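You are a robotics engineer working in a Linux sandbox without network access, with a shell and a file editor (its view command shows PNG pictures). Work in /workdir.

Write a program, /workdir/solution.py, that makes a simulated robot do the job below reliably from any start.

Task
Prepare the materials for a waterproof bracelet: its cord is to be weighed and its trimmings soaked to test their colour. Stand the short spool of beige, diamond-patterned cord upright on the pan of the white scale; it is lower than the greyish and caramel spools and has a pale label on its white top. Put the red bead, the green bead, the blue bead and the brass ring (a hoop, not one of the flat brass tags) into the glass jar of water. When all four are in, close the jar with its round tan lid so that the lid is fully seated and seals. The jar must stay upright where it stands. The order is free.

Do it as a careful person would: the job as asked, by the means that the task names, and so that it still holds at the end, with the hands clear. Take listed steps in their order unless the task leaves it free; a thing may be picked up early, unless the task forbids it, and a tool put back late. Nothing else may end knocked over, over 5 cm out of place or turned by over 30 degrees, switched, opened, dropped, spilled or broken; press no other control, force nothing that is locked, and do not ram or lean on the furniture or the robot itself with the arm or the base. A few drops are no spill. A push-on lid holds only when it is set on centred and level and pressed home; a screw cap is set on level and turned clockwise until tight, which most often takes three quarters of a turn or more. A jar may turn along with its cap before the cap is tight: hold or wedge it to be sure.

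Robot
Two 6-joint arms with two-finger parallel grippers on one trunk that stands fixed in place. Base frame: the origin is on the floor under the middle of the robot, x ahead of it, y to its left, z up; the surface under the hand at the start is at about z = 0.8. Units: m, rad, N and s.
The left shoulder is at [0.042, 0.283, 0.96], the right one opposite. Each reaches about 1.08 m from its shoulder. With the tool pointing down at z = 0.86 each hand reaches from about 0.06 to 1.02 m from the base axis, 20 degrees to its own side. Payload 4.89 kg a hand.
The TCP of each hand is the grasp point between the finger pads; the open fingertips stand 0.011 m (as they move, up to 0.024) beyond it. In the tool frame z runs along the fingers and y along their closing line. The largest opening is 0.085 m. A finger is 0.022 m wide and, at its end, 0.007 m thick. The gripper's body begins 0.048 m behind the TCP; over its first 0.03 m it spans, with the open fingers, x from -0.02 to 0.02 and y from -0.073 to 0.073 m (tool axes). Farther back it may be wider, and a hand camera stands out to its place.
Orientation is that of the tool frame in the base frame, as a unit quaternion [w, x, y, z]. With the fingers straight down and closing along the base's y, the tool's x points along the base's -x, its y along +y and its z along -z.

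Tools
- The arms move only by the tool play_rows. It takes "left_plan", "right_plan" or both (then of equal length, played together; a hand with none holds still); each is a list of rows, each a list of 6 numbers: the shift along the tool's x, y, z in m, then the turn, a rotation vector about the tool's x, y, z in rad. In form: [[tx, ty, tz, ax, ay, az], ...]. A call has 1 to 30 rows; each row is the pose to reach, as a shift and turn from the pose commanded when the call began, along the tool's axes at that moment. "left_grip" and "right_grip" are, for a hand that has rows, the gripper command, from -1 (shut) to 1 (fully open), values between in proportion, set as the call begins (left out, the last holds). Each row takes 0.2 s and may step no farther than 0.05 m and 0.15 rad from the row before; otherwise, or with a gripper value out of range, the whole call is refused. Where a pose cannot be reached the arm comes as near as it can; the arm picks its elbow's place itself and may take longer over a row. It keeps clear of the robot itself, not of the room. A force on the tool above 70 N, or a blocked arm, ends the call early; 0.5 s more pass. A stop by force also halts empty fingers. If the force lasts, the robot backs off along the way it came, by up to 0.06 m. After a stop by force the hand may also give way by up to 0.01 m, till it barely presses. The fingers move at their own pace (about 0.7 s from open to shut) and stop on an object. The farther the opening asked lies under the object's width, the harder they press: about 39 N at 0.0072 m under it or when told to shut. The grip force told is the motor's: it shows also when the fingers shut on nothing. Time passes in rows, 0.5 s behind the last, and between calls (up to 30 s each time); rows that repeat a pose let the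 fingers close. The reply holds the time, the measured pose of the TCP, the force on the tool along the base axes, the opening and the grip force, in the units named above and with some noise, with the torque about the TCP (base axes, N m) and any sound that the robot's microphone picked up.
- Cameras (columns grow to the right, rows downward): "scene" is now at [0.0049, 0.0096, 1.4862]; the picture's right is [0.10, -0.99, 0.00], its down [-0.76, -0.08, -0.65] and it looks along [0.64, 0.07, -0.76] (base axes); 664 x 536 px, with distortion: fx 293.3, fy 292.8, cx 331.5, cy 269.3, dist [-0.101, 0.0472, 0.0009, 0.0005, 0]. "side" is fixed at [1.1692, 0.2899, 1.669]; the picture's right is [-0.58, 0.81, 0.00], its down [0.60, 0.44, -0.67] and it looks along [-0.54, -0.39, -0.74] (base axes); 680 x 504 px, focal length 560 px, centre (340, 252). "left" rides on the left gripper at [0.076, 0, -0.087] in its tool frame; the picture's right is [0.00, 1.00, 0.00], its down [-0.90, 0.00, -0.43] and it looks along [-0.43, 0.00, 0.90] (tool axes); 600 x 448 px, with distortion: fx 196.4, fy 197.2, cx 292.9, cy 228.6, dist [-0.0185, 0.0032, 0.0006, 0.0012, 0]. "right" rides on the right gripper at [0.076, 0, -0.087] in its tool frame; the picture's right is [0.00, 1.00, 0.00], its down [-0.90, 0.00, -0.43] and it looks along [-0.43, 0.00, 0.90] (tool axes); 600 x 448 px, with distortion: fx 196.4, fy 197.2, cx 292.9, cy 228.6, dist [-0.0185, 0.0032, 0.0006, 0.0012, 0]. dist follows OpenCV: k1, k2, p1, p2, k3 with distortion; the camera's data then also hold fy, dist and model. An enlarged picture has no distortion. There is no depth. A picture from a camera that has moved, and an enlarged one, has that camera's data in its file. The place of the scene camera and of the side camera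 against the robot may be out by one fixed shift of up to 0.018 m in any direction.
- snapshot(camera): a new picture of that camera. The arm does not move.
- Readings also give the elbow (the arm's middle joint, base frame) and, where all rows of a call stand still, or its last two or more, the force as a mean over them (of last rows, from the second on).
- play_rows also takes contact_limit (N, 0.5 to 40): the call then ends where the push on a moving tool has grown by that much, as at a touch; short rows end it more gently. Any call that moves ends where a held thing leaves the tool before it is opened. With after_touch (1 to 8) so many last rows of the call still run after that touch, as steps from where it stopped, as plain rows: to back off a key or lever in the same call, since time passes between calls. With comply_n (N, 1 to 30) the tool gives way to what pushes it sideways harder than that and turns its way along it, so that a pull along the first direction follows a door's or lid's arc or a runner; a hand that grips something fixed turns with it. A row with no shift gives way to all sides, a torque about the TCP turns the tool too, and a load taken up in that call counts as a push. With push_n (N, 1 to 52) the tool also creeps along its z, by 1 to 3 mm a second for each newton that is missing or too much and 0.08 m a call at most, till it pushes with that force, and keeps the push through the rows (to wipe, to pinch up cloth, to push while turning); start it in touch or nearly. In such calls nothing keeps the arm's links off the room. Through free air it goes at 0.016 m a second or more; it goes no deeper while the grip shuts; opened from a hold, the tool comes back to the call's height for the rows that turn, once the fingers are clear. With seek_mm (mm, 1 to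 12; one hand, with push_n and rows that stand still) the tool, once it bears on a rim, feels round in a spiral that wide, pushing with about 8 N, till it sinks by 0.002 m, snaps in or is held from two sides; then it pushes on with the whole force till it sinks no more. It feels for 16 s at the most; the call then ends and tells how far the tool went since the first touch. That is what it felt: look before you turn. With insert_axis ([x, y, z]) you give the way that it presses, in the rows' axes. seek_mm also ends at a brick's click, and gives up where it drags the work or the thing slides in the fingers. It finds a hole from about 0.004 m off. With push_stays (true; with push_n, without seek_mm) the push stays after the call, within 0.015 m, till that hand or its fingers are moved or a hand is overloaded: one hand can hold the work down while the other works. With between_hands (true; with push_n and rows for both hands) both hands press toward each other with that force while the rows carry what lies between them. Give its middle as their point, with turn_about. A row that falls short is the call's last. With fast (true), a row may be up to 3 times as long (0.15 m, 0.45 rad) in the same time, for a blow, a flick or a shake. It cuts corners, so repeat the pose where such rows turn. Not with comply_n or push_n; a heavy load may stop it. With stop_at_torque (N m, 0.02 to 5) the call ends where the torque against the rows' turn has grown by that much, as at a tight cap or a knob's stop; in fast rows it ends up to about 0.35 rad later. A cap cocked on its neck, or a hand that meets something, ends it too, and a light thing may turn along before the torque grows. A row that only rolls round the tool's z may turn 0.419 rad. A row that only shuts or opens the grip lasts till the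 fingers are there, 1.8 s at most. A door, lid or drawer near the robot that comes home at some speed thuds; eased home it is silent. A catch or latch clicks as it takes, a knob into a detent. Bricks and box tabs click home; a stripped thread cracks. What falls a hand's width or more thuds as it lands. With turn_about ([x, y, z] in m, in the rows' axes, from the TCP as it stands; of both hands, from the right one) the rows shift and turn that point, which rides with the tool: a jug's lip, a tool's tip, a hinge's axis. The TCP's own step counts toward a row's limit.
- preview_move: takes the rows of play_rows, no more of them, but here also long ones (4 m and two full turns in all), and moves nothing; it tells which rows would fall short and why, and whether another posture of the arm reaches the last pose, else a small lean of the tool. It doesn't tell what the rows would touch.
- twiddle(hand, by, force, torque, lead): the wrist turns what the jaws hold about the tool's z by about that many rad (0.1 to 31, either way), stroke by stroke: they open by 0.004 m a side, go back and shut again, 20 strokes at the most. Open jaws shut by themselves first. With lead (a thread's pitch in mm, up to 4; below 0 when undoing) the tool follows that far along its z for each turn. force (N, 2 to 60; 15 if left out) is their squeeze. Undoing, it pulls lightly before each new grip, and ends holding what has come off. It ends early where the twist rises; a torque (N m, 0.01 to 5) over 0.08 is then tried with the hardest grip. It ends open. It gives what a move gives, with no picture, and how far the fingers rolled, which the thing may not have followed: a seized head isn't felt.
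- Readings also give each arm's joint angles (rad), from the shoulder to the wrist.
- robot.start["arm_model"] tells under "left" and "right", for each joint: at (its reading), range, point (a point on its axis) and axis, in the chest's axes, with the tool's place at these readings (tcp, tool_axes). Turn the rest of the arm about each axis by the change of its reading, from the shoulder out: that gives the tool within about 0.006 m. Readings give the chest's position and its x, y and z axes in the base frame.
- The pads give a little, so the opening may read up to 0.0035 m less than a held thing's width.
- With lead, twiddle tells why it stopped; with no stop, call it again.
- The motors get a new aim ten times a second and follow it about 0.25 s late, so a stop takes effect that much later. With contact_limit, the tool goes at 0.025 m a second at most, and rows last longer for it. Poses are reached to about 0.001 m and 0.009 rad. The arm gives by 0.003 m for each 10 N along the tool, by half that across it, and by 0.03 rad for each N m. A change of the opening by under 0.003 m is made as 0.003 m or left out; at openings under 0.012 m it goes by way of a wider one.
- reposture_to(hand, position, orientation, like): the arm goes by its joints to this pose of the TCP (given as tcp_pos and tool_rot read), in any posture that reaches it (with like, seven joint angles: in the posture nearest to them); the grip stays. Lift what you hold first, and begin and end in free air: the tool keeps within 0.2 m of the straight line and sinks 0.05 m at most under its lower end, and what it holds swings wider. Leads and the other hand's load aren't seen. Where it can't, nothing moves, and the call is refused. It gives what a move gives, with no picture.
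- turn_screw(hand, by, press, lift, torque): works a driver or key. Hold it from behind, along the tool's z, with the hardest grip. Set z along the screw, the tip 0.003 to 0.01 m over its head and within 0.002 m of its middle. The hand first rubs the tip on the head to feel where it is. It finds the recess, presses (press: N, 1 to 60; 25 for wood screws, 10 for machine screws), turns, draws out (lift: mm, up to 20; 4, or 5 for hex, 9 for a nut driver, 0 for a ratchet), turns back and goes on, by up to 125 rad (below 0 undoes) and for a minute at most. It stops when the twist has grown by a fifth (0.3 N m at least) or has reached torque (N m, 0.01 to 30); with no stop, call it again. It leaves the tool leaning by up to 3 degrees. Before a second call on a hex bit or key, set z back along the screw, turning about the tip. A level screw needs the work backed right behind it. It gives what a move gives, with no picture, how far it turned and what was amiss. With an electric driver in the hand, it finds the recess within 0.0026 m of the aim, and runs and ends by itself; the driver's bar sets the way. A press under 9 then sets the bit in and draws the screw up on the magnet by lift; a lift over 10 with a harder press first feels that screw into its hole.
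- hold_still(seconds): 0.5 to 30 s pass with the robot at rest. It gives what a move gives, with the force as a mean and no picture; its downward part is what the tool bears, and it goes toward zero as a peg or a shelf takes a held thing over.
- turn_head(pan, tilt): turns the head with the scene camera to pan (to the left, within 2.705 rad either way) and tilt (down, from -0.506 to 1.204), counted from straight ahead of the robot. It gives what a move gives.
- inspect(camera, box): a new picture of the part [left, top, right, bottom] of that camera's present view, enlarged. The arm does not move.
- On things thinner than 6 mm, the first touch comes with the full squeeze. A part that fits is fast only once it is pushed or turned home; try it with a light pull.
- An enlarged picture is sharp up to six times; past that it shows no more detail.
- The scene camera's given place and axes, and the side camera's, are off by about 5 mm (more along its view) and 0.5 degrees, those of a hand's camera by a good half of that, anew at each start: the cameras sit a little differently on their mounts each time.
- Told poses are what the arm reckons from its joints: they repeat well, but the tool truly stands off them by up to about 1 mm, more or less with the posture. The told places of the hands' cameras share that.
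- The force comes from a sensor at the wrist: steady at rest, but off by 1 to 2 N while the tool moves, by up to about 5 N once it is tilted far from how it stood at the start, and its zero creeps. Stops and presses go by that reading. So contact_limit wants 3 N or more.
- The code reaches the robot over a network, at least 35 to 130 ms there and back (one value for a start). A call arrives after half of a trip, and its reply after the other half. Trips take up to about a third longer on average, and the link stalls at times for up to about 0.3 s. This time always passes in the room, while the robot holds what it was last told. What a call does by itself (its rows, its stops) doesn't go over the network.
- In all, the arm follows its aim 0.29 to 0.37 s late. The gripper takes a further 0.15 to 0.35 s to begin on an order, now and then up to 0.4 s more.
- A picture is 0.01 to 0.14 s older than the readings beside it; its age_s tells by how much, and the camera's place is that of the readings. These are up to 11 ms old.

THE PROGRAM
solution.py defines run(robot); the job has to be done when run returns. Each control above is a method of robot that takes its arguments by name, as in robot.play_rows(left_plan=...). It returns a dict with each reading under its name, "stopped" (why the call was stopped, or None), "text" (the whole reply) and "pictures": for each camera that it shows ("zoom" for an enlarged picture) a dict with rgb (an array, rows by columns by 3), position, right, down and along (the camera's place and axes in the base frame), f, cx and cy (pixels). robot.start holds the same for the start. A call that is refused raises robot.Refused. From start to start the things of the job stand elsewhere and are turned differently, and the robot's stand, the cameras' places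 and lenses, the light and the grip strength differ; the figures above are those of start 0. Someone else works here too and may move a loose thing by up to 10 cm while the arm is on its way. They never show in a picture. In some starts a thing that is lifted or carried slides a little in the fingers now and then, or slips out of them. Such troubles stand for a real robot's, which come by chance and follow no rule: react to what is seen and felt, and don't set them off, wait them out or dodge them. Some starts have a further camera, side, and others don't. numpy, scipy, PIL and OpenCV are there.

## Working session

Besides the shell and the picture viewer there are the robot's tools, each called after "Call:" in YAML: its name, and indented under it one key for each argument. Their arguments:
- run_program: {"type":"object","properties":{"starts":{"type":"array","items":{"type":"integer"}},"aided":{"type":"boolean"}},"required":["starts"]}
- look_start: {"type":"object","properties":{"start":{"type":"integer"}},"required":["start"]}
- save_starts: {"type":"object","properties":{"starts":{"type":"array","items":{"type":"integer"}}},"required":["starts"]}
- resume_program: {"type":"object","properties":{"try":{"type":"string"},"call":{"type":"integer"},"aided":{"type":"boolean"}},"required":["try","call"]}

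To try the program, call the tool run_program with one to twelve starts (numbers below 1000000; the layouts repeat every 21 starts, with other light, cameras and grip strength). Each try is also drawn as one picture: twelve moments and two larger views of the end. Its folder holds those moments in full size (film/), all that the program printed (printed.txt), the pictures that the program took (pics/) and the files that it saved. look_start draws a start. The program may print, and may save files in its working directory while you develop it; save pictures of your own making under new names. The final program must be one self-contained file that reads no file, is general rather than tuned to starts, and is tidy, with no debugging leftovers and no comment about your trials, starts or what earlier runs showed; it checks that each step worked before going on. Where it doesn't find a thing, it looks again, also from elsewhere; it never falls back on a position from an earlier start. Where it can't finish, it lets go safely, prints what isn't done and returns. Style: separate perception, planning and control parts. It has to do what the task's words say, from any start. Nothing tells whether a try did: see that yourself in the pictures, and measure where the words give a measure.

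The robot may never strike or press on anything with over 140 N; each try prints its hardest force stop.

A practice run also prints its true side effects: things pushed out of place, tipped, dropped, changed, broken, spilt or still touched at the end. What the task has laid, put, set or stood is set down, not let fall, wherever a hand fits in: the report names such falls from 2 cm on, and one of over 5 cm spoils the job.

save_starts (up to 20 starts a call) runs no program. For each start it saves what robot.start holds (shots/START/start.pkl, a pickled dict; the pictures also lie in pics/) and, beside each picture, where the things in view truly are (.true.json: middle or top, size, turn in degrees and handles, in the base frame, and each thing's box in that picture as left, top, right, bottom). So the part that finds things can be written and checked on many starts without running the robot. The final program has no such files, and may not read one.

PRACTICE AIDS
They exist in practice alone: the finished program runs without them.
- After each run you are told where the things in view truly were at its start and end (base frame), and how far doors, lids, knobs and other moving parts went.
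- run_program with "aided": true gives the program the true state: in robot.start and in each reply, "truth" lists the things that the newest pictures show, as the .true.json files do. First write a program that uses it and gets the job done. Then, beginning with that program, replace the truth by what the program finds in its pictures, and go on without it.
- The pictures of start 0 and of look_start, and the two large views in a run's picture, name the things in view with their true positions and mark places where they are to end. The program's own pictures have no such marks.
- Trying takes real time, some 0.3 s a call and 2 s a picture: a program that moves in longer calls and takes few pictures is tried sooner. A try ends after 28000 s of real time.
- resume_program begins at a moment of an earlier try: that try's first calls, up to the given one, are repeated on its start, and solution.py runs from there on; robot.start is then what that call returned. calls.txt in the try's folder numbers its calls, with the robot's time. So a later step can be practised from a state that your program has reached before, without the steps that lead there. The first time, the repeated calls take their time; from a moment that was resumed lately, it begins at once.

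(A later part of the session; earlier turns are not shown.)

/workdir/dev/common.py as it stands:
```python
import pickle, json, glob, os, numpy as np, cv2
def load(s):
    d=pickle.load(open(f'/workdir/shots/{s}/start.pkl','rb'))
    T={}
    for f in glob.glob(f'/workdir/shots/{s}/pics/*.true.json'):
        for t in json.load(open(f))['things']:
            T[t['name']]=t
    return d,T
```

```bash
cd /workdir; python3 -c "
import sys; sys.path.insert(0,'dev')
from common import *
names={}
for s in range(40):
    d,T=load(s)
    print(s, list(d['pictures']), d['left_tcp_pos'], d['right_tcp_pos'], d['head pan, tilt'], d['chest position'], d['pictures']['scene']['position'])
    for n,t in sorted(T.items()):
        names.setdefault(n,[]).append((s,t))
for n,l in names.items():
    print(n)
    for s,t in l:
        if s<24: print('    ',s,{k:v for k,v in t.items() if k not in('name','box','tilt','foot_top_z')}, t.get('tilt') or '')
" > dev/list.txt; head -40 dev/list.txt; tail -n +41 dev/list.txt | sed "s/'centre': //; s/'size': //; s/'yaw': //" 
```

```text
0 ['scene', 'right', 'left', 'side'] [0.5128, 0.2259, 1.1656] [0.498, -0.2561, 1.2124] [0.105, 0.866] [-0.0, 0.0, 0.96] [0.0049 0.0096 1.4862]
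1 ['scene', 'right', 'left', 'side'] [0.4426, 0.1696, 1.2122] [0.5052, -0.243, 1.2144] [0.035, 0.648] [0.0001, 0.0001, 0.9601] [0.018  0.0036 1.5077]
2 ['scene', 'right', 'left', 'side'] [0.5286, 0.187, 1.1804] [0.5004, -0.2523, 1.2205] [-0.086, 0.803] [0.0, 0.0, 0.9599] [ 0.0092 -0.0081  1.4922]
3 ['scene', 'right', 'left', 'side'] [0.4557, 0.1304, 1.2098] [0.5746, -0.268, 1.1751] [-0.07, 0.796] [0.0001, -0.0001, 0.96] [ 0.0096 -0.0067  1.4928]
4 ['scene', 'right', 'left', 'side'] [0.5391, 0.1544, 1.1567] [0.4771, -0.294, 1.1903] [0.068, 0.667] [-0.0001, 0.0001, 0.9601] [0.0168 0.0071 1.5056]
5 ['scene', 'right', 'left', 'side'] [0.5186, 0.2125, 1.1399] [0.4977, -0.2575, 1.2304] [-0.194, 0.801] [-0.0001, -0.0001, 0.9601] [ 0.0078 -0.0185  1.4923]
6 ['scene', 'right', 'left', 'side'] [0.5117, 0.2286, 1.2133] [0.4451, -0.1649, 1.2293] [0.075, 0.799] [-0.0001, -0.0002, 0.9601] [0.0094 0.0072 1.4925]
7 ['scene', 'right', 'left', 'side'] [0.5054, 0.2422, 1.2103] [0.4579, -0.1265, 1.2198] [0.08, 0.756] [-0.0001, 0.0, 0.96] [0.012  0.0079 1.4966]
8 ['scene', 'right', 'left', 'side'] [0.5528, 0.3216, 1.1968] [0.4587, -0.1209, 1.1772] [0.274, 0.719] [-0.0002, 0.0001, 0.9601] [0.0106 0.0273 1.5003]
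9 ['scene', 'right', 'left', 'side'] [0.5711, 0.3413, 1.1775] [0.4426, -0.1712, 1.2123] [0.255, 0.658] [0.0001, -0.0, 0.96] [0.0142 0.0262 1.5066]
10 ['scene', 'right', 'left', 'side'] [0.5176, 0.2142, 1.1589] [0.5404, -0.1486, 1.1398] [-0.03, 0.853] [-0.0001, 0.0001, 0.9601] [ 0.0061 -0.0028  1.4873]
11 ['scene', 'right', 'left', 'side'] [0.4737, 0.2995, 1.1561] [0.3777, -0.0876, 1.232] [0.178, 0.745] [-0.0, -0.0, 0.9599] [0.0114 0.0175 1.4977]
12 ['scene', 'right', 'left', 'side'] [0.5565, 0.389, 1.157] [0.4527, -0.1432, 1.208] [-0.01, 0.621] [0.0, 0.0001, 0.9599] [ 1.9200e-02 -1.1000e-03  1.5104e+00]
13 ['scene', 'right', 'left', 'side'] [0.5288, 0.1877, 1.1389] [0.4875, -0.2762, 1.1586] [-0.072, 0.819] [-0.0002, -0.0, 0.9599] [ 0.0083 -0.0068  1.4907]
14 ['scene', 'right', 'left', 'side'] [0.5309, 0.1793, 1.1605] [0.5029, -0.2475, 1.2313] [0.115, 0.941] [0.0001, -0.0001, 0.9599] [-6.0000e-04  9.9000e-03  1.4797e+00]
15 ['scene', 'right', 'left', 'side'] [0.5833, 0.2387, 1.1582] [0.5264, -0.3364, 1.1908] [0.003, 0.689] [0.0001, 0.0002, 0.9601] [1.6000e-02 4.0000e-04 1.5032e+00]
16 ['scene', 'right', 'left', 'side'] [0.5005, 0.2527, 1.1819] [0.4959, -0.2611, 1.1447] [0.145, 0.798] [0.0, -0.0001, 0.96] [0.0088 0.0138 1.4925]
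17 ['scene', 'right', 'left', 'side'] [0.4455, 0.1629, 1.2151] [0.4886, -0.2741, 1.1846] [-0.052, 0.869] [0.0, 0.0001, 0.9599] [ 0.0049 -0.0047  1.4859]
18 ['scene', 'right', 'left', 'side'] [0.4607, 0.1123, 1.17] [0.4883, -0.2755, 1.1883] [-0.293, 0.803] [0.0, 0.0, 0.96] [ 0.0054 -0.0276  1.4922]
19 ['scene', 'right', 'left', 'side'] [0.4485, 0.1559, 1.2012] [0.5063, -0.24, 1.1286] [-0.086, 0.805] [-0.0001, 0.0001, 0.96] [ 0.009  -0.0081  1.4919]
20 ['scene', 'right', 'left', 'side'] [0.5167, 0.2178, 1.2175] [0.5654, -0.2325, 1.1295] [0.031, 0.853] [0.0001, -0.0, 0.96] [0.0061 0.0028 1.4873]
21 ['scene', 'right', 'left', 'side'] [0.4495, 0.1512, 1.2325] [0.511, -0.2297, 1.1252] [-0.091, 0.827] [-0.0001, -0.0001, 0.96] [ 0.0075 -0.0085  1.4898]
22 ['scene', 'right', 'left', 'side'] [0.4947, 0.2637, 1.1558] [0.5037, -0.2456, 1.1867] [-0.024, 0.829] [-0.0, 0.0, 0.96] [ 0.0078 -0.0023  1.4897]
23 ['scene', 'right', 'left', 'side'] [0.5096, 0.2332, 1.2185] [0.5136, -0.224, 1.218] [0.099, 0.628] [-0.0001, 0.0001, 0.9598] [0.0184 0.0105 1.5097]
24 ['scene', 'right', 'left', 'side'] [0.4611, 0.1099, 1.2197] [0.5249, -0.351, 1.1564] [-0.049, 0.871] [0.0001, 0.0002, 0.9599] [ 0.005  -0.0045  1.4858]
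25 ['scene', 'right', 'left', 'side'] [0.5918, 0.2059, 1.1275] [0.486, -0.2789, 1.2336] [0.04, 0.838] [-0.0001, -0.0001, 0.9602] [0.0071 0.0037 1.4888]
26 ['scene', 'right', 'left', 'side'] [0.5004, 0.2525, 1.1726] [0.5264, -0.1921, 1.1782] [-0.227, 0.962] [-0.0001, 0.0001, 0.96] [-0.0039 -0.0189  1.4778]
27 ['scene', 'right', 'left', 'side'] [0.4655, 0.312, 1.1617] [0.5236, -0.2001, 1.1433] [0.171, 0.721] [0.0, 0.0001, 0.9599] [0.0129 0.0171 1.5001]
28 ['scene', 'right', 'left', 'side'] [0.5375, 0.2648, 1.206] [0.5368, -0.1607, 1.1363] [0.206, 0.855] [-0.0001, 0.0001, 0.96] [0.0041 0.0187 1.4873]
29 ['scene', 'right', 'left', 'side'] [0.5307, 0.4234, 1.1758] [0.4625, -0.1041, 1.2105] [0.08, 0.738] [0.0002, 0.0002, 0.96] [0.0129 0.008  1.4984]
30 ['scene', 'right', 'left', 'side'] [0.5683, 0.2969, 1.128] [0.5374, -0.1603, 1.1334] [0.243, 0.695] [-0.0001, -0.0002, 0.96] [0.0128 0.0243 1.5028]
31 ['scene', 'right', 'left', 'side'] [0.6027, 0.3215, 1.1736] [0.5634, -0.2554, 1.136] [-0.058, 0.855] [0.0001, 0.0001, 0.9602] [ 0.0059 -0.0053  1.4873]
32 ['scene', 'right', 'left', 'side'] [0.5442, 0.3343, 1.2217] [0.5398, -0.1516, 1.1421] [0.087, 0.679] [-0.0001, 0.0, 0.96] [0.0162 0.0089 1.5044]
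33 ['scene', 'right', 'left', 'side'] [0.5336, 0.3798, 1.1403] [0.459, -0.117, 1.1675] [-0.063, 0.888] [-0.0001, -0.0001, 0.9598] [ 0.0035 -0.0056  1.4841]
34 ['scene', 'right', 'left', 'side'] [0.5083, 0.2363, 1.204] [0.5228, -0.202, 1.1827] [0.065, 0.735] [0.0001, -0.0001, 0.9601] [0.0133 0.0065 1.4988]
35 ['scene', 'right', 'left', 'side'] [0.4585, 0.1209, 1.2242] [0.5133, -0.2257, 1.1824] [-0.288, 0.744] [0.0001, -0.0001, 0.9598] [ 0.009  -0.0281  1.498 ]
36 ['scene', 'right', 'left', 'side'] [0.5702, 0.2315, 1.1747] [0.4627, -0.3158, 1.1815] [-0.154, 0.906] [0.0, 0.0002, 0.96] [ 1.4000e-03 -1.3600e-02  1.4826e+00]
37 ['scene', 'right', 'left', 'side'] [0.5367, 0.2596, 1.2094] [0.519, -0.2116, 1.1424] [0.127, 0.71] [0.0, -0.0001, 0.96] [0.014  0.0127 1.5012]
38 ['scene', 'right', 'left', 'side'] [0.5298, 0.183, 1.1792] [0.4879, -0.2753, 1.1421] [-0.204, 0.714] [0.0001, 0.0001, 0.9601] [ 0.0125 -0.0204  1.5009]
39 ['scene', 'right', 'left', 'side'] [0.4687, 0.0698, 1.1765] [0.4283, -0.3611, 1.2024] [-0.225, 0.768] [0.0, 0.0001, 0.9599] [ 0.0091 -0.0218  1.4955]
beige diamond cord spool
     0 {[0.932, 0.063, 0.843], [0.099, 0.099, 0.087], 60.0} 
     1 {[0.871, 0.109, 0.843], [0.099, 0.099, 0.087], -81.0} 
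     2 {[0.922, 0.085, 0.843], [0.099, 0.099, 0.087], -82.0} 
     3 {[0.871, 0.059, 0.843], [0.099, 0.099, 0.087], -81.0} 
     4 {[0.96, -0.009, 0.843], [0.099, 0.099, 0.087], -93.0} 
     5 {[0.876, 0.111, 0.843], [0.099, 0.099, 0.087], 0.0} 
     6 {[0.887, 0.14, 0.843], [0.099, 0.099, 0.087], -82.0} 
     7 {[0.94, 0.165, 0.843], [0.099, 0.099, 0.087], 79.0} 
     8 {[0.869, 0.179, 0.845], [0.099, 0.099, 0.087], -77.0} 2
     9 {[0.871, 0.209, 0.843], [0.099, 0.099, 0.087], -81.0} 
     10 {[0.822, 0.093, 0.843], [0.099, 0.099, 0.087], -174.0} 
     11 {[0.871, 0.209, 0.843], [0.099, 0.099, 0.087], -81.0} 
     12 {[0.971, 0.259, 0.843], [0.099, 0.099, 0.087], -81.0} 
     13 {[0.921, 0.109, 0.843], [0.099, 0.099, 0.087], -81.0} 
     14 {[0.867, 0.055, 0.843], [0.099, 0.099, 0.087], 14.0} 
     15 {[0.876, 0.049, 0.843], [0.099, 0.099, 0.087], 70.0} 
     16 {[0.869, 0.127, 0.843], [0.099, 0.099, 0.087], 90.0} 
     17 {[0.975, 0.005, 0.843], [0.099, 0.099, 0.087], 48.0} 
     18 {[0.88, 0.017, 0.843], [0.099, 0.099, 0.087], 72.0} 
     19 {[0.921, 0.109, 0.843], [0.099, 0.099, 0.087], -81.0} 
     20 {[0.942, 0.123, 0.843], [0.099, 0.099, 0.087], -98.0} 
     21 {[0.932, 0.063, 0.843], [0.099, 0.099, 0.087], 60.0} 
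     22 {[0.871, 0.109, 0.843], [0.099, 0.099, 0.087], -81.0} 
     23 {[0.922, 0.085, 0.843], [0.099, 0.099, 0.087], -82.0} 
blue bead
     0 {[0.586, -0.125, 0.808], [0.02, 0.02, 0.016], -160.0} 
     1 {[0.648, -0.098, 0.808], [0.02, 0.02, 0.016], 30.0} 
     2 {[0.543, 0.166, 0.808], [0.02, 0.02, 0.016], -20.0} 
     3 {[0.391, 0.084, 0.808], [0.02, 0.02, 0.016], 99.0} 
     4 {[0.588, 0.138, 0.808], [0.02, 0.02, 0.016], 49.0} 
     5 {[0.403, -0.12, 0.808], [0.02, 0.02, 0.016], -18.0} 
     6 {[0.487, 0.102, 0.808], [0.02, 0.02, 0.016], -154.0} 
     7 {[0.533, 0.171, 0.808], [0.02, 0.02, 0.016], -165.0} 
     8 {[0.504, 0.229, 0.808], [0.02, 0.02, 0.016], -113.0} 
     9 {[0.584, 0.193, 0.808], [0.02, 0.02, 0.016], 128.0} 
     10 {[0.373, 0.155, 0.808], [0.02, 0.02, 0.016], -106.0} 
     11 {[0.587, -0.051, 0.808], [0.02, 0.02, 0.016], -107.0} 
     12 {[0.611, 0.185, 0.808], [0.02, 0.02, 0.016], 159.0} 
     13 {[0.688, 0.034, 0.808], [0.02, 0.02, 0.016], -163.0} 
     14 {[0.512, 0.221, 0.808], [0.02, 0.02, 0.016], 67.0} 
     15 {[0.497, -0.145, 0.808], [0.02, 0.02, 0.016], -140.0} 
     16 {[0.612, 0.108, 0.808], [0.02, 0.02, 0.016], 37.0} 
     17 {[0.485, -0.082, 0.808], [0.02, 0.02, 0.016], 12.0} 
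     18 {[0.704, -0.01, 0.808], [0.02, 0.02, 0.016], -66.0} 
     19 {[0.53, 0.03, 0.808], [0.02, 0.02, 0.016], -90.0} 
     20 {[0.626, 0.189, 0.808], [0.02, 0.02, 0.016], 77.0} 
     21 {[0.586, -0.125, 0.808], [0.02, 0.02, 0.016], -160.0} 
     22 {[0.648, -0.098, 0.808], [0.02, 0.02, 0.016], 30.0} 
     23 {[0.543, 0.166, 0.808], [0.02, 0.02, 0.016], -20.0} 
brass lead ring
     0 {[0.499, -0.134, 0.802], [0.032, 0.032, 0.006], 22.0} 
     1 {[0.518, -0.025, 0.802], [0.032, 0.032, 0.006], -149.0} 
     2 {[0.676, 0.072, 0.802], [0.032, 0.032, 0.006], -65.0} 
     3 {[0.405, -0.162, 0.802], [0.032, 0.032, 0.006], -102.0} 
     4 {[0.612, -0.012, 0.802], [0.032, 0.032, 0.006], 67.0} 
     5 {[0.396, 0.056, 0.802], [0.032, 0.032, 0.006], 120.0} 
     6 {[0.484, 0.021, 0.802], [0.032, 0.032, 0.006], 134.0} 
     7 {[0.596, -0.043, 0.802], [0.032, 0.032, 0.006], -125.0} 
     8 {[0.419, 0.225, 0.802], [0.032, 0.032, 0.006], -104.0} 
     9 {[0.491, -0.222, 0.802], [0.032, 0.032, 0.006], -16.0} 
     10 {[0.345, -0.156, 0.802], [0.032, 0.032, 0.006], -83.0} 
     11 {[0.637, -0.061, 0.802], [0.032, 0.032, 0.006], 146.0} 
     12 {[0.511, 0.093, 0.802], [0.032, 0.032, 0.006], -53.0} 
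     13 {[0.479, -0.125, 0.802], [0.032, 0.032, 0.006], -168.0} 
     14 {[0.676, -0.179, 0.802], [0.032, 0.032, 0.006], 39.0} 
     15 {[0.406, -0.09, 0.802], [0.032, 0.032, 0.006], 17.0} 
     16 {[0.414, 0.003, 0.802], [0.032, 0.032, 0.006], 152.0} 
     17 {[0.602, -0.1, 0.802], [0.032, 0.032, 0.006], 133.0} 
     18 {[0.413, -0.306, 0.802], [0.032, 0.032, 0.006], 123.0} 
     19 {[0.52, -0.11, 0.802], [0.032, 0.032, 0.006], -90.0} 
     20 {[0.546, -0.086, 0.802], [0.032, 0.032, 0.006], 137.0} 
     21 {[0.499, -0.134, 0.802], [0.032, 0.032, 0.006], 22.0} 
     22 {[0.518, -0.025, 0.802], [0.032, 0.032, 0.006], -149.0} 
     23 {[0.676, 0.072, 0.802], [0.032, 0.032, 0.006], -65.0} 
glass storage jar
     0 {[0.802, -0.097, 0.857], [0.1, 0.1, 0.114], -65.0} 
     1 {[0.834, -0.045, 0.857], [0.1, 0.1, 0.114], -12.0} 
     2 {[0.566, -0.106, 0.857], [0.1, 0.1, 0.114], -96.0} 
     3 {[0.73, -0.135, 0.857], [0.1, 0.1, 0.114], 110.0} 
     4 {[0.819, -0.161, 0.857], [0.1, 0.1, 0.114], 47.0} 
     5 {[0.604, -0.032, 0.857], [0.1, 0.1, 0.114], 155.0} 
     6 {[0.649, 0.101, 0.857], [0.1, 0.1, 0.114], -116.0} 
     7 {[0.772, 0.05, 0.857], [0.1, 0.1, 0.114], -69.0} 
     8 {[0.584, -0.001, 0.857], [0.1, 0.1, 0.114], -93.0} 
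     9 {[0.672, 0.098, 0.857], [0.1, 0.1, 0.114], -92.0} 
     10 {[0.527, 0.16, 0.857], [0.1, 0.1, 0.114], -130.0} 
     11 {[0.609, 0.113, 0.857], [0.1, 0.1, 0.114], -70.0} 
     12 {[0.896, 0.137, 0.857], [0.1, 0.1, 0.114], 91.0} 
     13 {[0.821, -0.051, 0.857], [0.1, 0.1, 0.114], -147.0} 
     14 {[0.571, -0.091, 0.857], [0.1, 0.1, 0.114], 104.0} 
     15 {[0.675, -0.042, 0.857], [0.1, 0.1, 0.114], 19.0} 
     16 {[0.808, -0.103, 0.857], [0.1, 0.1, 0.114], -8.0} 
     17 {[0.781, -0.12, 0.857], [0.1, 0.1, 0.114], 116.0} 
     18 {[0.492, -0.027, 0.857], [0.1, 0.1, 0.114], 78.0} 
     19 {[0.65, -0.05, 0.857], [0.1, 0.1, 0.114], -90.0} 
     20 {[0.751, -0.01, 0.857], [0.1, 0.1, 0.114], 37.0} 
     21 {[0.802, -0.097, 0.857], [0.1, 0.1, 0.114], -65.0} 
     22 {[0.834, -0.045, 0.857], [0.1, 0.1, 0.114], -12.0} 
     23 {[0.566, -0.106, 0.857], [0.1, 0.1, 0.114], -96.0} 
green bead
     0 {[0.591, 0.26, 0.808], [0.02, 0.02, 0.016], -47.0} 
     1 {[0.671, 0.417, 0.808], [0.02, 0.02, 0.016], 148.0} 
     2 {[0.547, 0.069, 0.808], [0.02, 0.02, 0.016], 98.0} 
     3 {[0.476, 0.319, 0.808], [0.02, 0.02, 0.016], -138.0} 
     4 {[0.607, 0.38, 0.808], [0.02, 0.02, 0.016], -151.0} 
     5 {[0.614, 0.295, 0.808], [0.02, 0.02, 0.016], -49.0} 
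     6 {[0.556, 0.467, 0.808], [0.02, 0.02, 0.016], -14.0} 
     7 {[0.487, 0.463, 0.808], [0.02, 0.02, 0.016], -41.0} 
     8 {[0.554, 0.459, 0.808], [0.02, 0.02, 0.016], 151.0} 
     9 {[0.482, 0.171, 0.808], [0.02, 0.02, 0.016], -179.0} 
     10 {[0.371, 0.227, 0.808], [0.02, 0.02, 0.016], -168.0} 
     11 {[0.381, 0.368, 0.808], [0.02, 0.02, 0.016], -81.0} 
     12 {[0.768, 0.488, 0.808], [0.02, 0.02, 0.016], -50.0} 
     13 {[0.533, 0.181, 0.808], [0.02, 0.02, 0.016], 69.0} 
     14 {[0.45, 0.21, 0.808], [0.02, 0.02, 0.016], -127.0} 
     15 {[0.523, 0.148, 0.808], [0.02, 0.02, 0.016], 52.0} 
     16 {[0.534, 0.373, 0.808], [0.02, 0.02, 0.016], -43.0} 
     17 {[0.679, 0.007, 0.808], [0.02, 0.02, 0.016], -35.0} 
     18 {[0.613, -0.041, 0.808], [0.02, 0.02, 0.016], -120.0} 
     19 {[0.59, 0.23, 0.808], [0.02, 0.02, 0.016], -90.0} 
     20 {[0.454, 0.141, 0.808], [0.02, 0.02, 0.016], 89.0} 
     21 {[0.591, 0.26, 0.808], [0.02, 0.02, 0.016], -47.0} 
     22 {[0.671, 0.417, 0.808], [0.02, 0.02, 0.016], 148.0} 
     23 {[0.547, 0.069, 0.808], [0.02, 0.02, 0.016], 98.0} 
lid
     0 {[0.6, -0.23, 0.813], [0.1, 0.1, 0.025], -90.0} 
     1 {[0.55, -0.23, 0.813], [0.1, 0.1, 0.025], -90.0} 
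     2 {[0.6, -0.23, 0.813], [0.1, 0.1, 0.025], -90.0} 
     3 {[0.55, -0.28, 0.813], [0.1, 0.1, 0.025], -90.0} 
     4 {[0.65, -0.28, 0.813], [0.1, 0.1, 0.025], -90.0} 
     5 {[0.55, -0.18, 0.813], [0.1, 0.1, 0.025], -90.0} 
     6 {[0.55, -0.13, 0.813], [0.1, 0.1, 0.025], -90.0} 
     7 {[0.6, -0.13, 0.813], [0.1, 0.1, 0.025], -90.0} 
     8 {[0.55, -0.13, 0.813], [0.1, 0.1, 0.025], -90.0} 
     9 {[0.55, -0.13, 0.813], [0.1, 0.1, 0.025], -90.0} 
     10 {[0.5, -0.18, 0.813], [0.1, 0.1, 0.025], -90.0} 
     12 {[0.65, -0.08, 0.813], [0.1, 0.1, 0.025], -90.0} 
     13 {[0.6, -0.23, 0.813], [0.1, 0.1, 0.025], -90.0} 
     14 {[0.55, -0.23, 0.813], [0.1, 0.1, 0.025], -90.0} 
     15 {[0.55, -0.23, 0.813], [0.1, 0.1, 0.025], -90.0} 
     16 {[0.55, -0.18, 0.813], [0.1, 0.1, 0.025], -90.0} 
     17 {[0.65, -0.28, 0.813], [0.1, 0.1, 0.025], -90.0} 
     18 {[0.55, -0.28, 0.813], [0.1, 0.1, 0.025], -90.0} 
     19 {[0.6, -0.23, 0.813], [0.1, 0.1, 0.025], -90.0} 
     20 {[0.6, -0.18, 0.813], [0.1, 0.1, 0.025], -90.0} 
     21 {[0.6, -0.23, 0.813], [0.1, 0.1, 0.025], -90.0} 
     22 {[0.55, -0.23, 0.813], [0.1, 0.1, 0.025], -90.0} 
     23 {[0.6, -0.23, 0.813], [0.1, 0.1, 0.025], -90.0} 
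pink camouflage cord spool
     0 {[0.778, 0.168, 0.859], [0.092, 0.091, 0.118], -63.0} 
     2 {[0.778, 0.168, 0.859], [0.092, 0.091, 0.118], -63.0} 
     3 {[0.728, 0.118, 0.859], [0.092, 0.091, 0.118], -63.0} 
     4 {[0.828, 0.118, 0.859], [0.092, 0.091, 0.118], -63.0} 
     5 {[0.728, 0.218, 0.859], [0.092, 0.091, 0.118], -63.0} 
     6 {[0.728, 0.268, 0.859], [0.092, 0.091, 0.118], -63.0} 
     7 {[0.778, 0.268, 0.859], [0.092, 0.091, 0.118], -63.0} 
     8 {[0.728, 0.268, 0.859], [0.092, 0.091, 0.118], -63.0} 
     9 {[0.728, 0.268, 0.859], [0.092, 0.091, 0.118], -63.0} 
     10 {[0.678, 0.218, 0.859], [0.092, 0.091, 0.118], -63.0} 
     11 {[0.728, 0.268, 0.859], [0.092, 0.091, 0.118], -63.0} 
     12 {[0.828, 0.318, 0.859], [0.092, 0.091, 0.118], -63.0} 
     13 {[0.778, 0.168, 0.859], [0.092, 0.091, 0.118], -63.0} 
     14 {[0.728, 0.168, 0.859], [0.092, 0.091, 0.118], -63.0} 
     15 {[0.728, 0.168, 0.859], [0.092, 0.091, 0.118], -63.0} 
     16 {[0.728, 0.218, 0.859], [0.092, 0.091, 0.118], -63.0} 
     18 {[0.728, 0.118, 0.859], [0.092, 0.091, 0.118], -63.0} 
     20 {[0.778, 0.218, 0.859], [0.092, 0.091, 0.118], -63.0} 
     22 {[0.728, 0.168, 0.859], [0.092, 0.091, 0.118], -63.0} 
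red bead
     0 {[0.643, 0.202, 0.808], [0.02, 0.02, 0.016], 12.0} 
     1 {[0.451, 0.333, 0.808], [0.02, 0.02, 0.016], -95.0} 
     2 {[0.518, 0.247, 0.808], [0.02, 0.02, 0.016], 68.0} 
     3 {[0.636, 0.158, 0.808], [0.02, 0.02, 0.016], -76.0} 
     4 {[0.519, 0.062, 0.808], [0.02, 0.02, 0.016], 132.0} 
     5 {[0.555, 0.296, 0.808], [0.02, 0.02, 0.016], 11.0} 
     6 {[0.405, 0.05, 0.808], [0.02, 0.02, 0.016], 55.0} 
     7 {[0.501, 0.212, 0.808], [0.02, 0.02, 0.016], -127.0} 
     8 {[0.476, 0.471, 0.808], [0.02, 0.02, 0.016], 127.0} 
     9 {[0.425, 0.321, 0.808], [0.02, 0.02, 0.016], 91.0} 
     10 {[0.337, -0.001, 0.808], [0.02, 0.02, 0.016], 14.0} 
     11 {[0.433, 0.063, 0.808], [0.02, 0.02, 0.016], -151.0} 
     12 {[0.785, 0.107, 0.808], [0.02, 0.02, 0.016], 51.0} 
     13 {[0.493, 0.092, 0.808], [0.02, 0.02, 0.016], 162.0} 
     14 {[0.38, 0.066, 0.808], [0.02, 0.02, 0.016], 134.0} 
     15 {[0.428, 0.095, 0.808], [0.02, 0.02, 0.016], 124.0} 
     16 {[0.542, 0.231, 0.808], [0.02, 0.02, 0.016], 148.0} 
     17 {[0.661, 0.119, 0.808], [0.02, 0.02, 0.016], -54.0} 
     18 {[0.493, -0.153, 0.808], [0.02, 0.02, 0.016], 89.0} 
     19 {[0.57, 0.13, 0.808], [0.02, 0.02, 0.016], -90.0} 
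     20 {[0.565, 0.248, 0.808], [0.02, 0.02, 0.016], 132.0} 
     21 {[0.643, 0.202, 0.808], [0.02, 0.02, 0.016], 12.0} 
     22 {[0.451, 0.333, 0.808], [0.02, 0.02, 0.016], -95.0} 
     23 {[0.518, 0.247, 0.808], [0.02, 0.02, 0.016], 68.0} 
scale pan
     0 {'top': [0.878, -0.325, 0.844], [0.156, 0.148], -90.0} 
     1 {'top': [0.828, -0.325, 0.844], [0.156, 0.148], -90.0} 
     2 {'top': [0.878, -0.325, 0.844], [0.156, 0.148], -90.0} 
     3 {[0.828, -0.375, 0.841], 'moves': 'slides', 'axis': [0.0, 0.0, -1.0], 'now': -0.0, 'shut_open': [-0.002, 0.008]} 
     4 {'top': [0.928, -0.375, 0.844], [0.156, 0.148], -90.0} 
     5 {'top': [0.828, -0.275, 0.844], [0.156, 0.148], -90.0} 
     6 {'top': [0.829, -0.225, 0.844], [0.156, 0.148], -90.0} 
     7 {'top': [0.878, -0.225, 0.844], [0.156, 0.148], -90.0} 
     8 {'top': [0.829, -0.225, 0.844], [0.156, 0.148], -90.0} 
     9 {'top': [0.829, -0.225, 0.844], [0.156, 0.148], -90.0} 
     10 {[0.779, -0.275, 0.841], 'moves': 'slides', 'axis': [0.0, 0.0, -1.0], 'now': -0.0, 'shut_open': [-0.002, 0.008]} 
     11 {'top': [0.828, -0.225, 0.844], [0.156, 0.148], -90.0} 
     12 {'top': [0.929, -0.175, 0.844], [0.156, 0.148], -90.0} 
     13 {'top': [0.879, -0.325, 0.844], [0.156, 0.148], -90.0} 
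     14 {'top': [0.828, -0.325, 0.844], [0.156, 0.148], -90.0} 
     15 {'top': [0.828, -0.325, 0.844], [0.156, 0.148], -90.0} 
     16 {'top': [0.829, -0.275, 0.844], [0.156, 0.148], -90.0} 
     17 {'top': [0.928, -0.375, 0.844], [0.156, 0.148], -90.0} 
     18 {'top': [0.828, -0.375, 0.844], [0.156, 0.148], -90.0} 
     19 {'top': [0.878, -0.325, 0.844], [0.156, 0.148], -90.0} 
     20 {[0.878, -0.275, 0.841], 'moves': 'slides', 'axis': [0.0, 0.0, -1.0], 'now': -0.0, 'shut_open': [-0.002, 0.008]} 
     21 {'top': [0.878, -0.325, 0.844], [0.156, 0.148], -90.0} 
     22 {'top': [0.828, -0.325, 0.844], [0.156, 0.148], -90.0} 
     23 {'top': [0.878, -0.325, 0.844], [0.156, 0.148], -90.0} 
white cord spool
     0 {[0.797, 0.316, 0.856], [0.1, 0.099, 0.112], -90.0} 
     2 {[0.797, 0.316, 0.856], [0.1, 0.099, 0.112], -90.0} 
     4 {[0.847, 0.266, 0.856], [0.1, 0.099, 0.112], -90.0} 
     5 {[0.747, 0.366, 0.856], [0.1, 0.099, 0.112], -90.0} 
     8 {[0.747, 0.416, 0.856], [0.1, 0.099, 0.112], -90.0} 
     9 {[0.747, 0.416, 0.856], [0.1, 0.099, 0.112], -90.0} 
     10 {[0.697, 0.366, 0.856], [0.1, 0.099, 0.112], -90.0} 
     11 {[0.747, 0.416, 0.856], [0.1, 0.099, 0.112], -90.0} 
     12 {[0.847, 0.466, 0.856], [0.1, 0.099, 0.112], -90.0} 
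     13 {[0.797, 0.316, 0.856], [0.1, 0.099, 0.112], -90.0} 
     14 {[0.747, 0.316, 0.856], [0.1, 0.099, 0.112], -90.0} 
     15 {[0.747, 0.316, 0.856], [0.1, 0.099, 0.112], -90.0} 
     16 {[0.747, 0.366, 0.856], [0.1, 0.099, 0.112], -90.0} 
     22 {[0.747, 0.316, 0.856], [0.1, 0.099, 0.112], -90.0} 
scale's ON key
     1 {[0.713, -0.335, 0.838], 'handles': [[0.713, -0.335, 0.841]], 'moves': 'slides', 'axis': [0.0, 0.0, -1.0], 'now': -0.0, 'shut_open': [0.0, 0.004]} 
     3 {[0.713, -0.385, 0.838], 'handles': [[0.713, -0.385, 0.841]], 'moves': 'slides', 'axis': [0.0, 0.0, -1.0], 'now': -0.0, 'shut_open': [0.0, 0.004]} 
     5 {[0.713, -0.285, 0.838], 'handles': [[0.713, -0.285, 0.841]], 'moves': 'slides', 'axis': [0.0, 0.0, -1.0], 'now': -0.0, 'shut_open': [0.0, 0.004]} 
     8 {[0.713, -0.235, 0.838], 'handles': [[0.713, -0.235, 0.841]], 'moves': 'slides', 'axis': [0.0, 0.0, -1.0], 'now': -0.0, 'shut_open': [0.0, 0.004]} 
     10 {[0.663, -0.285, 0.838], 'handles': [[0.663, -0.285, 0.841]], 'moves': 'slides', 'axis': [0.0, 0.0, -1.0], 'now': -0.0, 'shut_open': [0.0, 0.004]} 
     13 {[0.763, -0.335, 0.838], 'handles': [[0.763, -0.335, 0.841]], 'moves': 'slides', 'axis': [0.0, 0.0, -1.0], 'now': -0.0, 'shut_open': [0.0, 0.004]} 
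     15 {[0.713, -0.335, 0.838], 'handles': [[0.713, -0.335, 0.841]], 'moves': 'slides', 'axis': [0.0, 0.0, -1.0], 'now': -0.0, 'shut_open': [0.0, 0.004]} 
     16 {[0.713, -0.285, 0.838], 'handles': [[0.713, -0.285, 0.841]], 'moves': 'slides', 'axis': [0.0, 0.0, -1.0], 'now': -0.0, 'shut_open': [0.0, 0.004]} 
     18 {[0.713, -0.385, 0.838], 'handles': [[0.713, -0.385, 0.841]], 'moves': 'slides', 'axis': [0.0, 0.0, -1.0], 'now': -0.0, 'shut_open': [0.0, 0.004]} 
     19 {[0.763, -0.335, 0.838], 'handles': [[0.763, -0.335, 0.841]], 'moves': 'slides', 'axis': [0.0, 0.0, -1.0], 'now': -0.0, 'shut_open': [0.0, 0.004]} 
     20 {[0.763, -0.285, 0.838], 'handles': [[0.763, -0.285, 0.841]], 'moves': 'slides', 'axis': [0.0, 0.0, -1.0], 'now': -0.0, 'shut_open': [0.0, 0.004]} 
     21 {[0.763, -0.335, 0.838], 'handles': [[0.763, -0.335, 0.841]], 'moves': 'slides', 'axis': [0.0, 0.0, -1.0], 'now': -0.0, 'shut_open': [0.0, 0.004]} 
     22 {[0.713, -0.335, 0.838], 'handles': [[0.713, -0.335, 0.841]], 'moves': 'slides', 'axis': [0.0, 0.0, -1.0], 'now': -0.0, 'shut_open': [0.0, 0.004]} 
scale's ZERO key
     1 {[0.713, -0.363, 0.838], 'handles': [[0.713, -0.363, 0.841]], 'moves': 'slides', 'axis': [0.0, 0.0, -1.0], 'now': -0.0, 'shut_open': [0.0, 0.004]} 
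     3 {[0.713, -0.413, 0.838], 'handles': [[0.713, -0.413, 0.841]], 'moves': 'slides', 'axis': [0.0, 0.0, -1.0], 'now': -0.0, 'shut_open': [0.0, 0.004]} 
     8 {[0.713, -0.263, 0.838], 'handles': [[0.713, -0.263, 0.841]], 'moves': 'slides', 'axis': [0.0, 0.0, -1.0], 'now': -0.0, 'shut_open': [0.0, 0.004]} 
     10 {[0.663, -0.313, 0.838], 'handles': [[0.663, -0.313, 0.841]], 'moves': 'slides', 'axis': [0.0, 0.0, -1.0], 'now': -0.0, 'shut_open': [0.0, 0.004]} 
     13 {[0.763, -0.363, 0.838], 'handles': [[0.763, -0.363, 0.841]], 'moves': 'slides', 'axis': [0.0, 0.0, -1.0], 'now': -0.0, 'shut_open': [0.0, 0.004]} 
     15 {[0.713, -0.363, 0.838], 'handles': [[0.713, -0.363, 0.841]], 'moves': 'slides', 'axis': [0.0, 0.0, -1.0], 'now': -0.0, 'shut_open': [0.0, 0.004]} 
     16 {[0.713, -0.313, 0.838], 'handles': [[0.713, -0.313, 0.841]], 'moves': 'slides', 'axis': [0.0, 0.0, -1.0], 'now': -0.0, 'shut_open': [0.0, 0.004]} 
     18 {[0.713, -0.413, 0.838], 'handles': [[0.713, -0.413, 0.841]], 'moves': 'slides', 'axis': [0.0, 0.0, -1.0], 'now': -0.0, 'shut_open': [0.0, 0.004]} 
     19 {[0.763, -0.363, 0.838], 'handles': [[0.763, -0.363, 0.841]], 'moves': 'slides', 'axis': [0.0, 0.0, -1.0], 'now': -0.0, 'shut_open': [0.0, 0.004]} 
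     20 {[0.763, -0.313, 0.838], 'handles': [[0.763, -0.313, 0.841]], 'moves': 'slides', 'axis': [0.0, 0.0, -1.0], 'now': -0.0, 'shut_open': [0.0, 0.004]} 
     21 {[0.763, -0.363, 0.838], 'handles': [[0.763, -0.363, 0.841]], 'moves': 'slides', 'axis': [0.0, 0.0, -1.0], 'now': -0.0, 'shut_open': [0.0, 0.004]} 
     22 {[0.713, -0.363, 0.838], 'handles': [[0.713, -0.363, 0.841]], 'moves': 'slides', 'axis': [0.0, 0.0, -1.0], 'now': -0.0, 'shut_open': [0.0, 0.004]} 
cord scale
     3 {[0.795, -0.375, 0.815], [0.17, 0.23, 0.03], -90.0} 
     10 {[0.745, -0.275, 0.815], [0.17, 0.23, 0.03], -90.0} 
     16 {[0.795, -0.275, 0.815], [0.17, 0.23, 0.03], -90.0} 
     20 {[0.845, -0.275, 0.815], [0.17, 0.23, 0.03], -90.0} 
scale's gram and metre key
     3 {[0.713, -0.441, 0.838], 'handles': [[0.713, -0.441, 0.841]], 'moves': 'slides', 'axis': [0.0, 0.0, -1.0], 'now': -0.0, 'shut_open': [0.0, 0.004]} 
     10 {[0.663, -0.341, 0.838], 'handles': [[0.663, -0.341, 0.841]], 'moves': 'slides', 'axis': [0.0, 0.0, -1.0], 'now': -0.0, 'shut_open': [0.0, 0.004]} 
     13 {[0.763, -0.391, 0.838], 'handles': [[0.763, -0.391, 0.841]], 'moves': 'slides', 'axis': [0.0, 0.0, -1.0], 'now': -0.0, 'shut_open': [0.0, 0.004]} 
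     15 {[0.713, -0.391, 0.838], 'handles': [[0.713, -0.391, 0.841]], 'moves': 'slides', 'axis': [0.0, 0.0, -1.0], 'now': -0.0, 'shut_open': [0.0, 0.004]} 
     16 {[0.713, -0.341, 0.838], 'handles': [[0.713, -0.341, 0.841]], 'moves': 'slides', 'axis': [0.0, 0.0, -1.0], 'now': -0.0, 'shut_open': [0.0, 0.004]} 
     18 {[0.713, -0.441, 0.838], 'handles': [[0.713, -0.441, 0.841]], 'moves': 'slides', 'axis': [0.0, 0.0, -1.0], 'now': -0.0, 'shut_open': [0.0, 0.004]} 
     19 {[0.763, -0.391, 0.838], 'handles': [[0.763, -0.391, 0.841]], 'moves': 'slides', 'axis': [0.0, 0.0, -1.0], 'now': -0.0, 'shut_open': [0.0, 0.004]} 
     20 {[0.763, -0.341, 0.838], 'handles': [[0.763, -0.341, 0.841]], 'moves': 'slides', 'axis': [0.0, 0.0, -1.0], 'now': -0.0, 'shut_open': [0.0, 0.004]} 
     21 {[0.763, -0.391, 0.838], 'handles': [[0.763, -0.391, 0.841]], 'moves': 'slides', 'axis': [0.0, 0.0, -1.0], 'now': -0.0, 'shut_open': [0.0, 0.004]} 
     22 {[0.713, -0.391, 0.838], 'handles': [[0.713, -0.391, 0.841]], 'moves': 'slides', 'axis': [0.0, 0.0, -1.0], 'now': -0.0, 'shut_open': [0.0, 0.004]} 
pink camouflage cord end
     5 {[0.784, 0.222, 0.804], 'corners': [[0.82, 0.157, 0.802], [0.745, 0.265, 0.807], [0.713, 0.255, 0.812], [0.819, 0.143, 0.802]], 'top_z': 0.812} 
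     9 {[0.784, 0.272, 0.804], 'corners': [[0.82, 0.208, 0.802], [0.745, 0.315, 0.807], [0.713, 0.305, 0.812], [0.819, 0.193, 0.802]], 'top_z': 0.812} 
     10 {[0.734, 0.222, 0.804], 'corners': [[0.77, 0.158, 0.802], [0.695, 0.265, 0.807], [0.663, 0.255, 0.812], [0.769, 0.143, 0.802]], 'top_z': 0.812} 
     14 {[0.784, 0.172, 0.804], 'corners': [[0.82, 0.107, 0.802], [0.745, 0.215, 0.807], [0.713, 0.205, 0.812], [0.819, 0.093, 0.802]], 'top_z': 0.812} 
     15 {[0.784, 0.172, 0.804], 'corners': [[0.82, 0.107, 0.802], [0.745, 0.215, 0.807], [0.713, 0.205, 0.812], [0.819, 0.093, 0.802]], 'top_z': 0.812} 
```

```bash
cd /workdir; cat > dev/mont.py <<'E'
import sys; sys.path.insert(0,'/workdir/dev')
from common import *
def mont(ims, cols, path, scale=1):
    h=max(i.shape[0] for i in ims); w=max(i.shape[1] for i in ims)
    rows=(len(ims)+cols-1)//cols
    M=np.zeros((rows*h,cols*w,3),np.uint8)
    for k,i in enumerate(ims):
        M[(k//cols)*h:(k//cols)*h+i.shape[0],(k%cols)*w:(k%cols)*w+i.shape[1]]=i
    if scale!=1: M=cv2.resize(M,None,fx=scale,fy=scale,interpolation=cv2.INTER_AREA if scale<1 else cv2.INTER_CUBIC)
    cv2.imwrite(path,M[...,::-1])
if __name__=='__main__':
    ims=[]
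    for s in range(1,10):
        d,T=load(s); ims.append(d['pictures']['side']['rgb'])
    mont(ims,3,'/workdir/dev/m_side.png')
    ims=[]
    for s in range(1,10):
        d,T=load(s); ims.append(d['pictures']['scene']['rgb'])
    mont(ims,3,'/workdir/dev/m_scene.png')
E
python3 dev/mont.py
```

```text
(no output)
```

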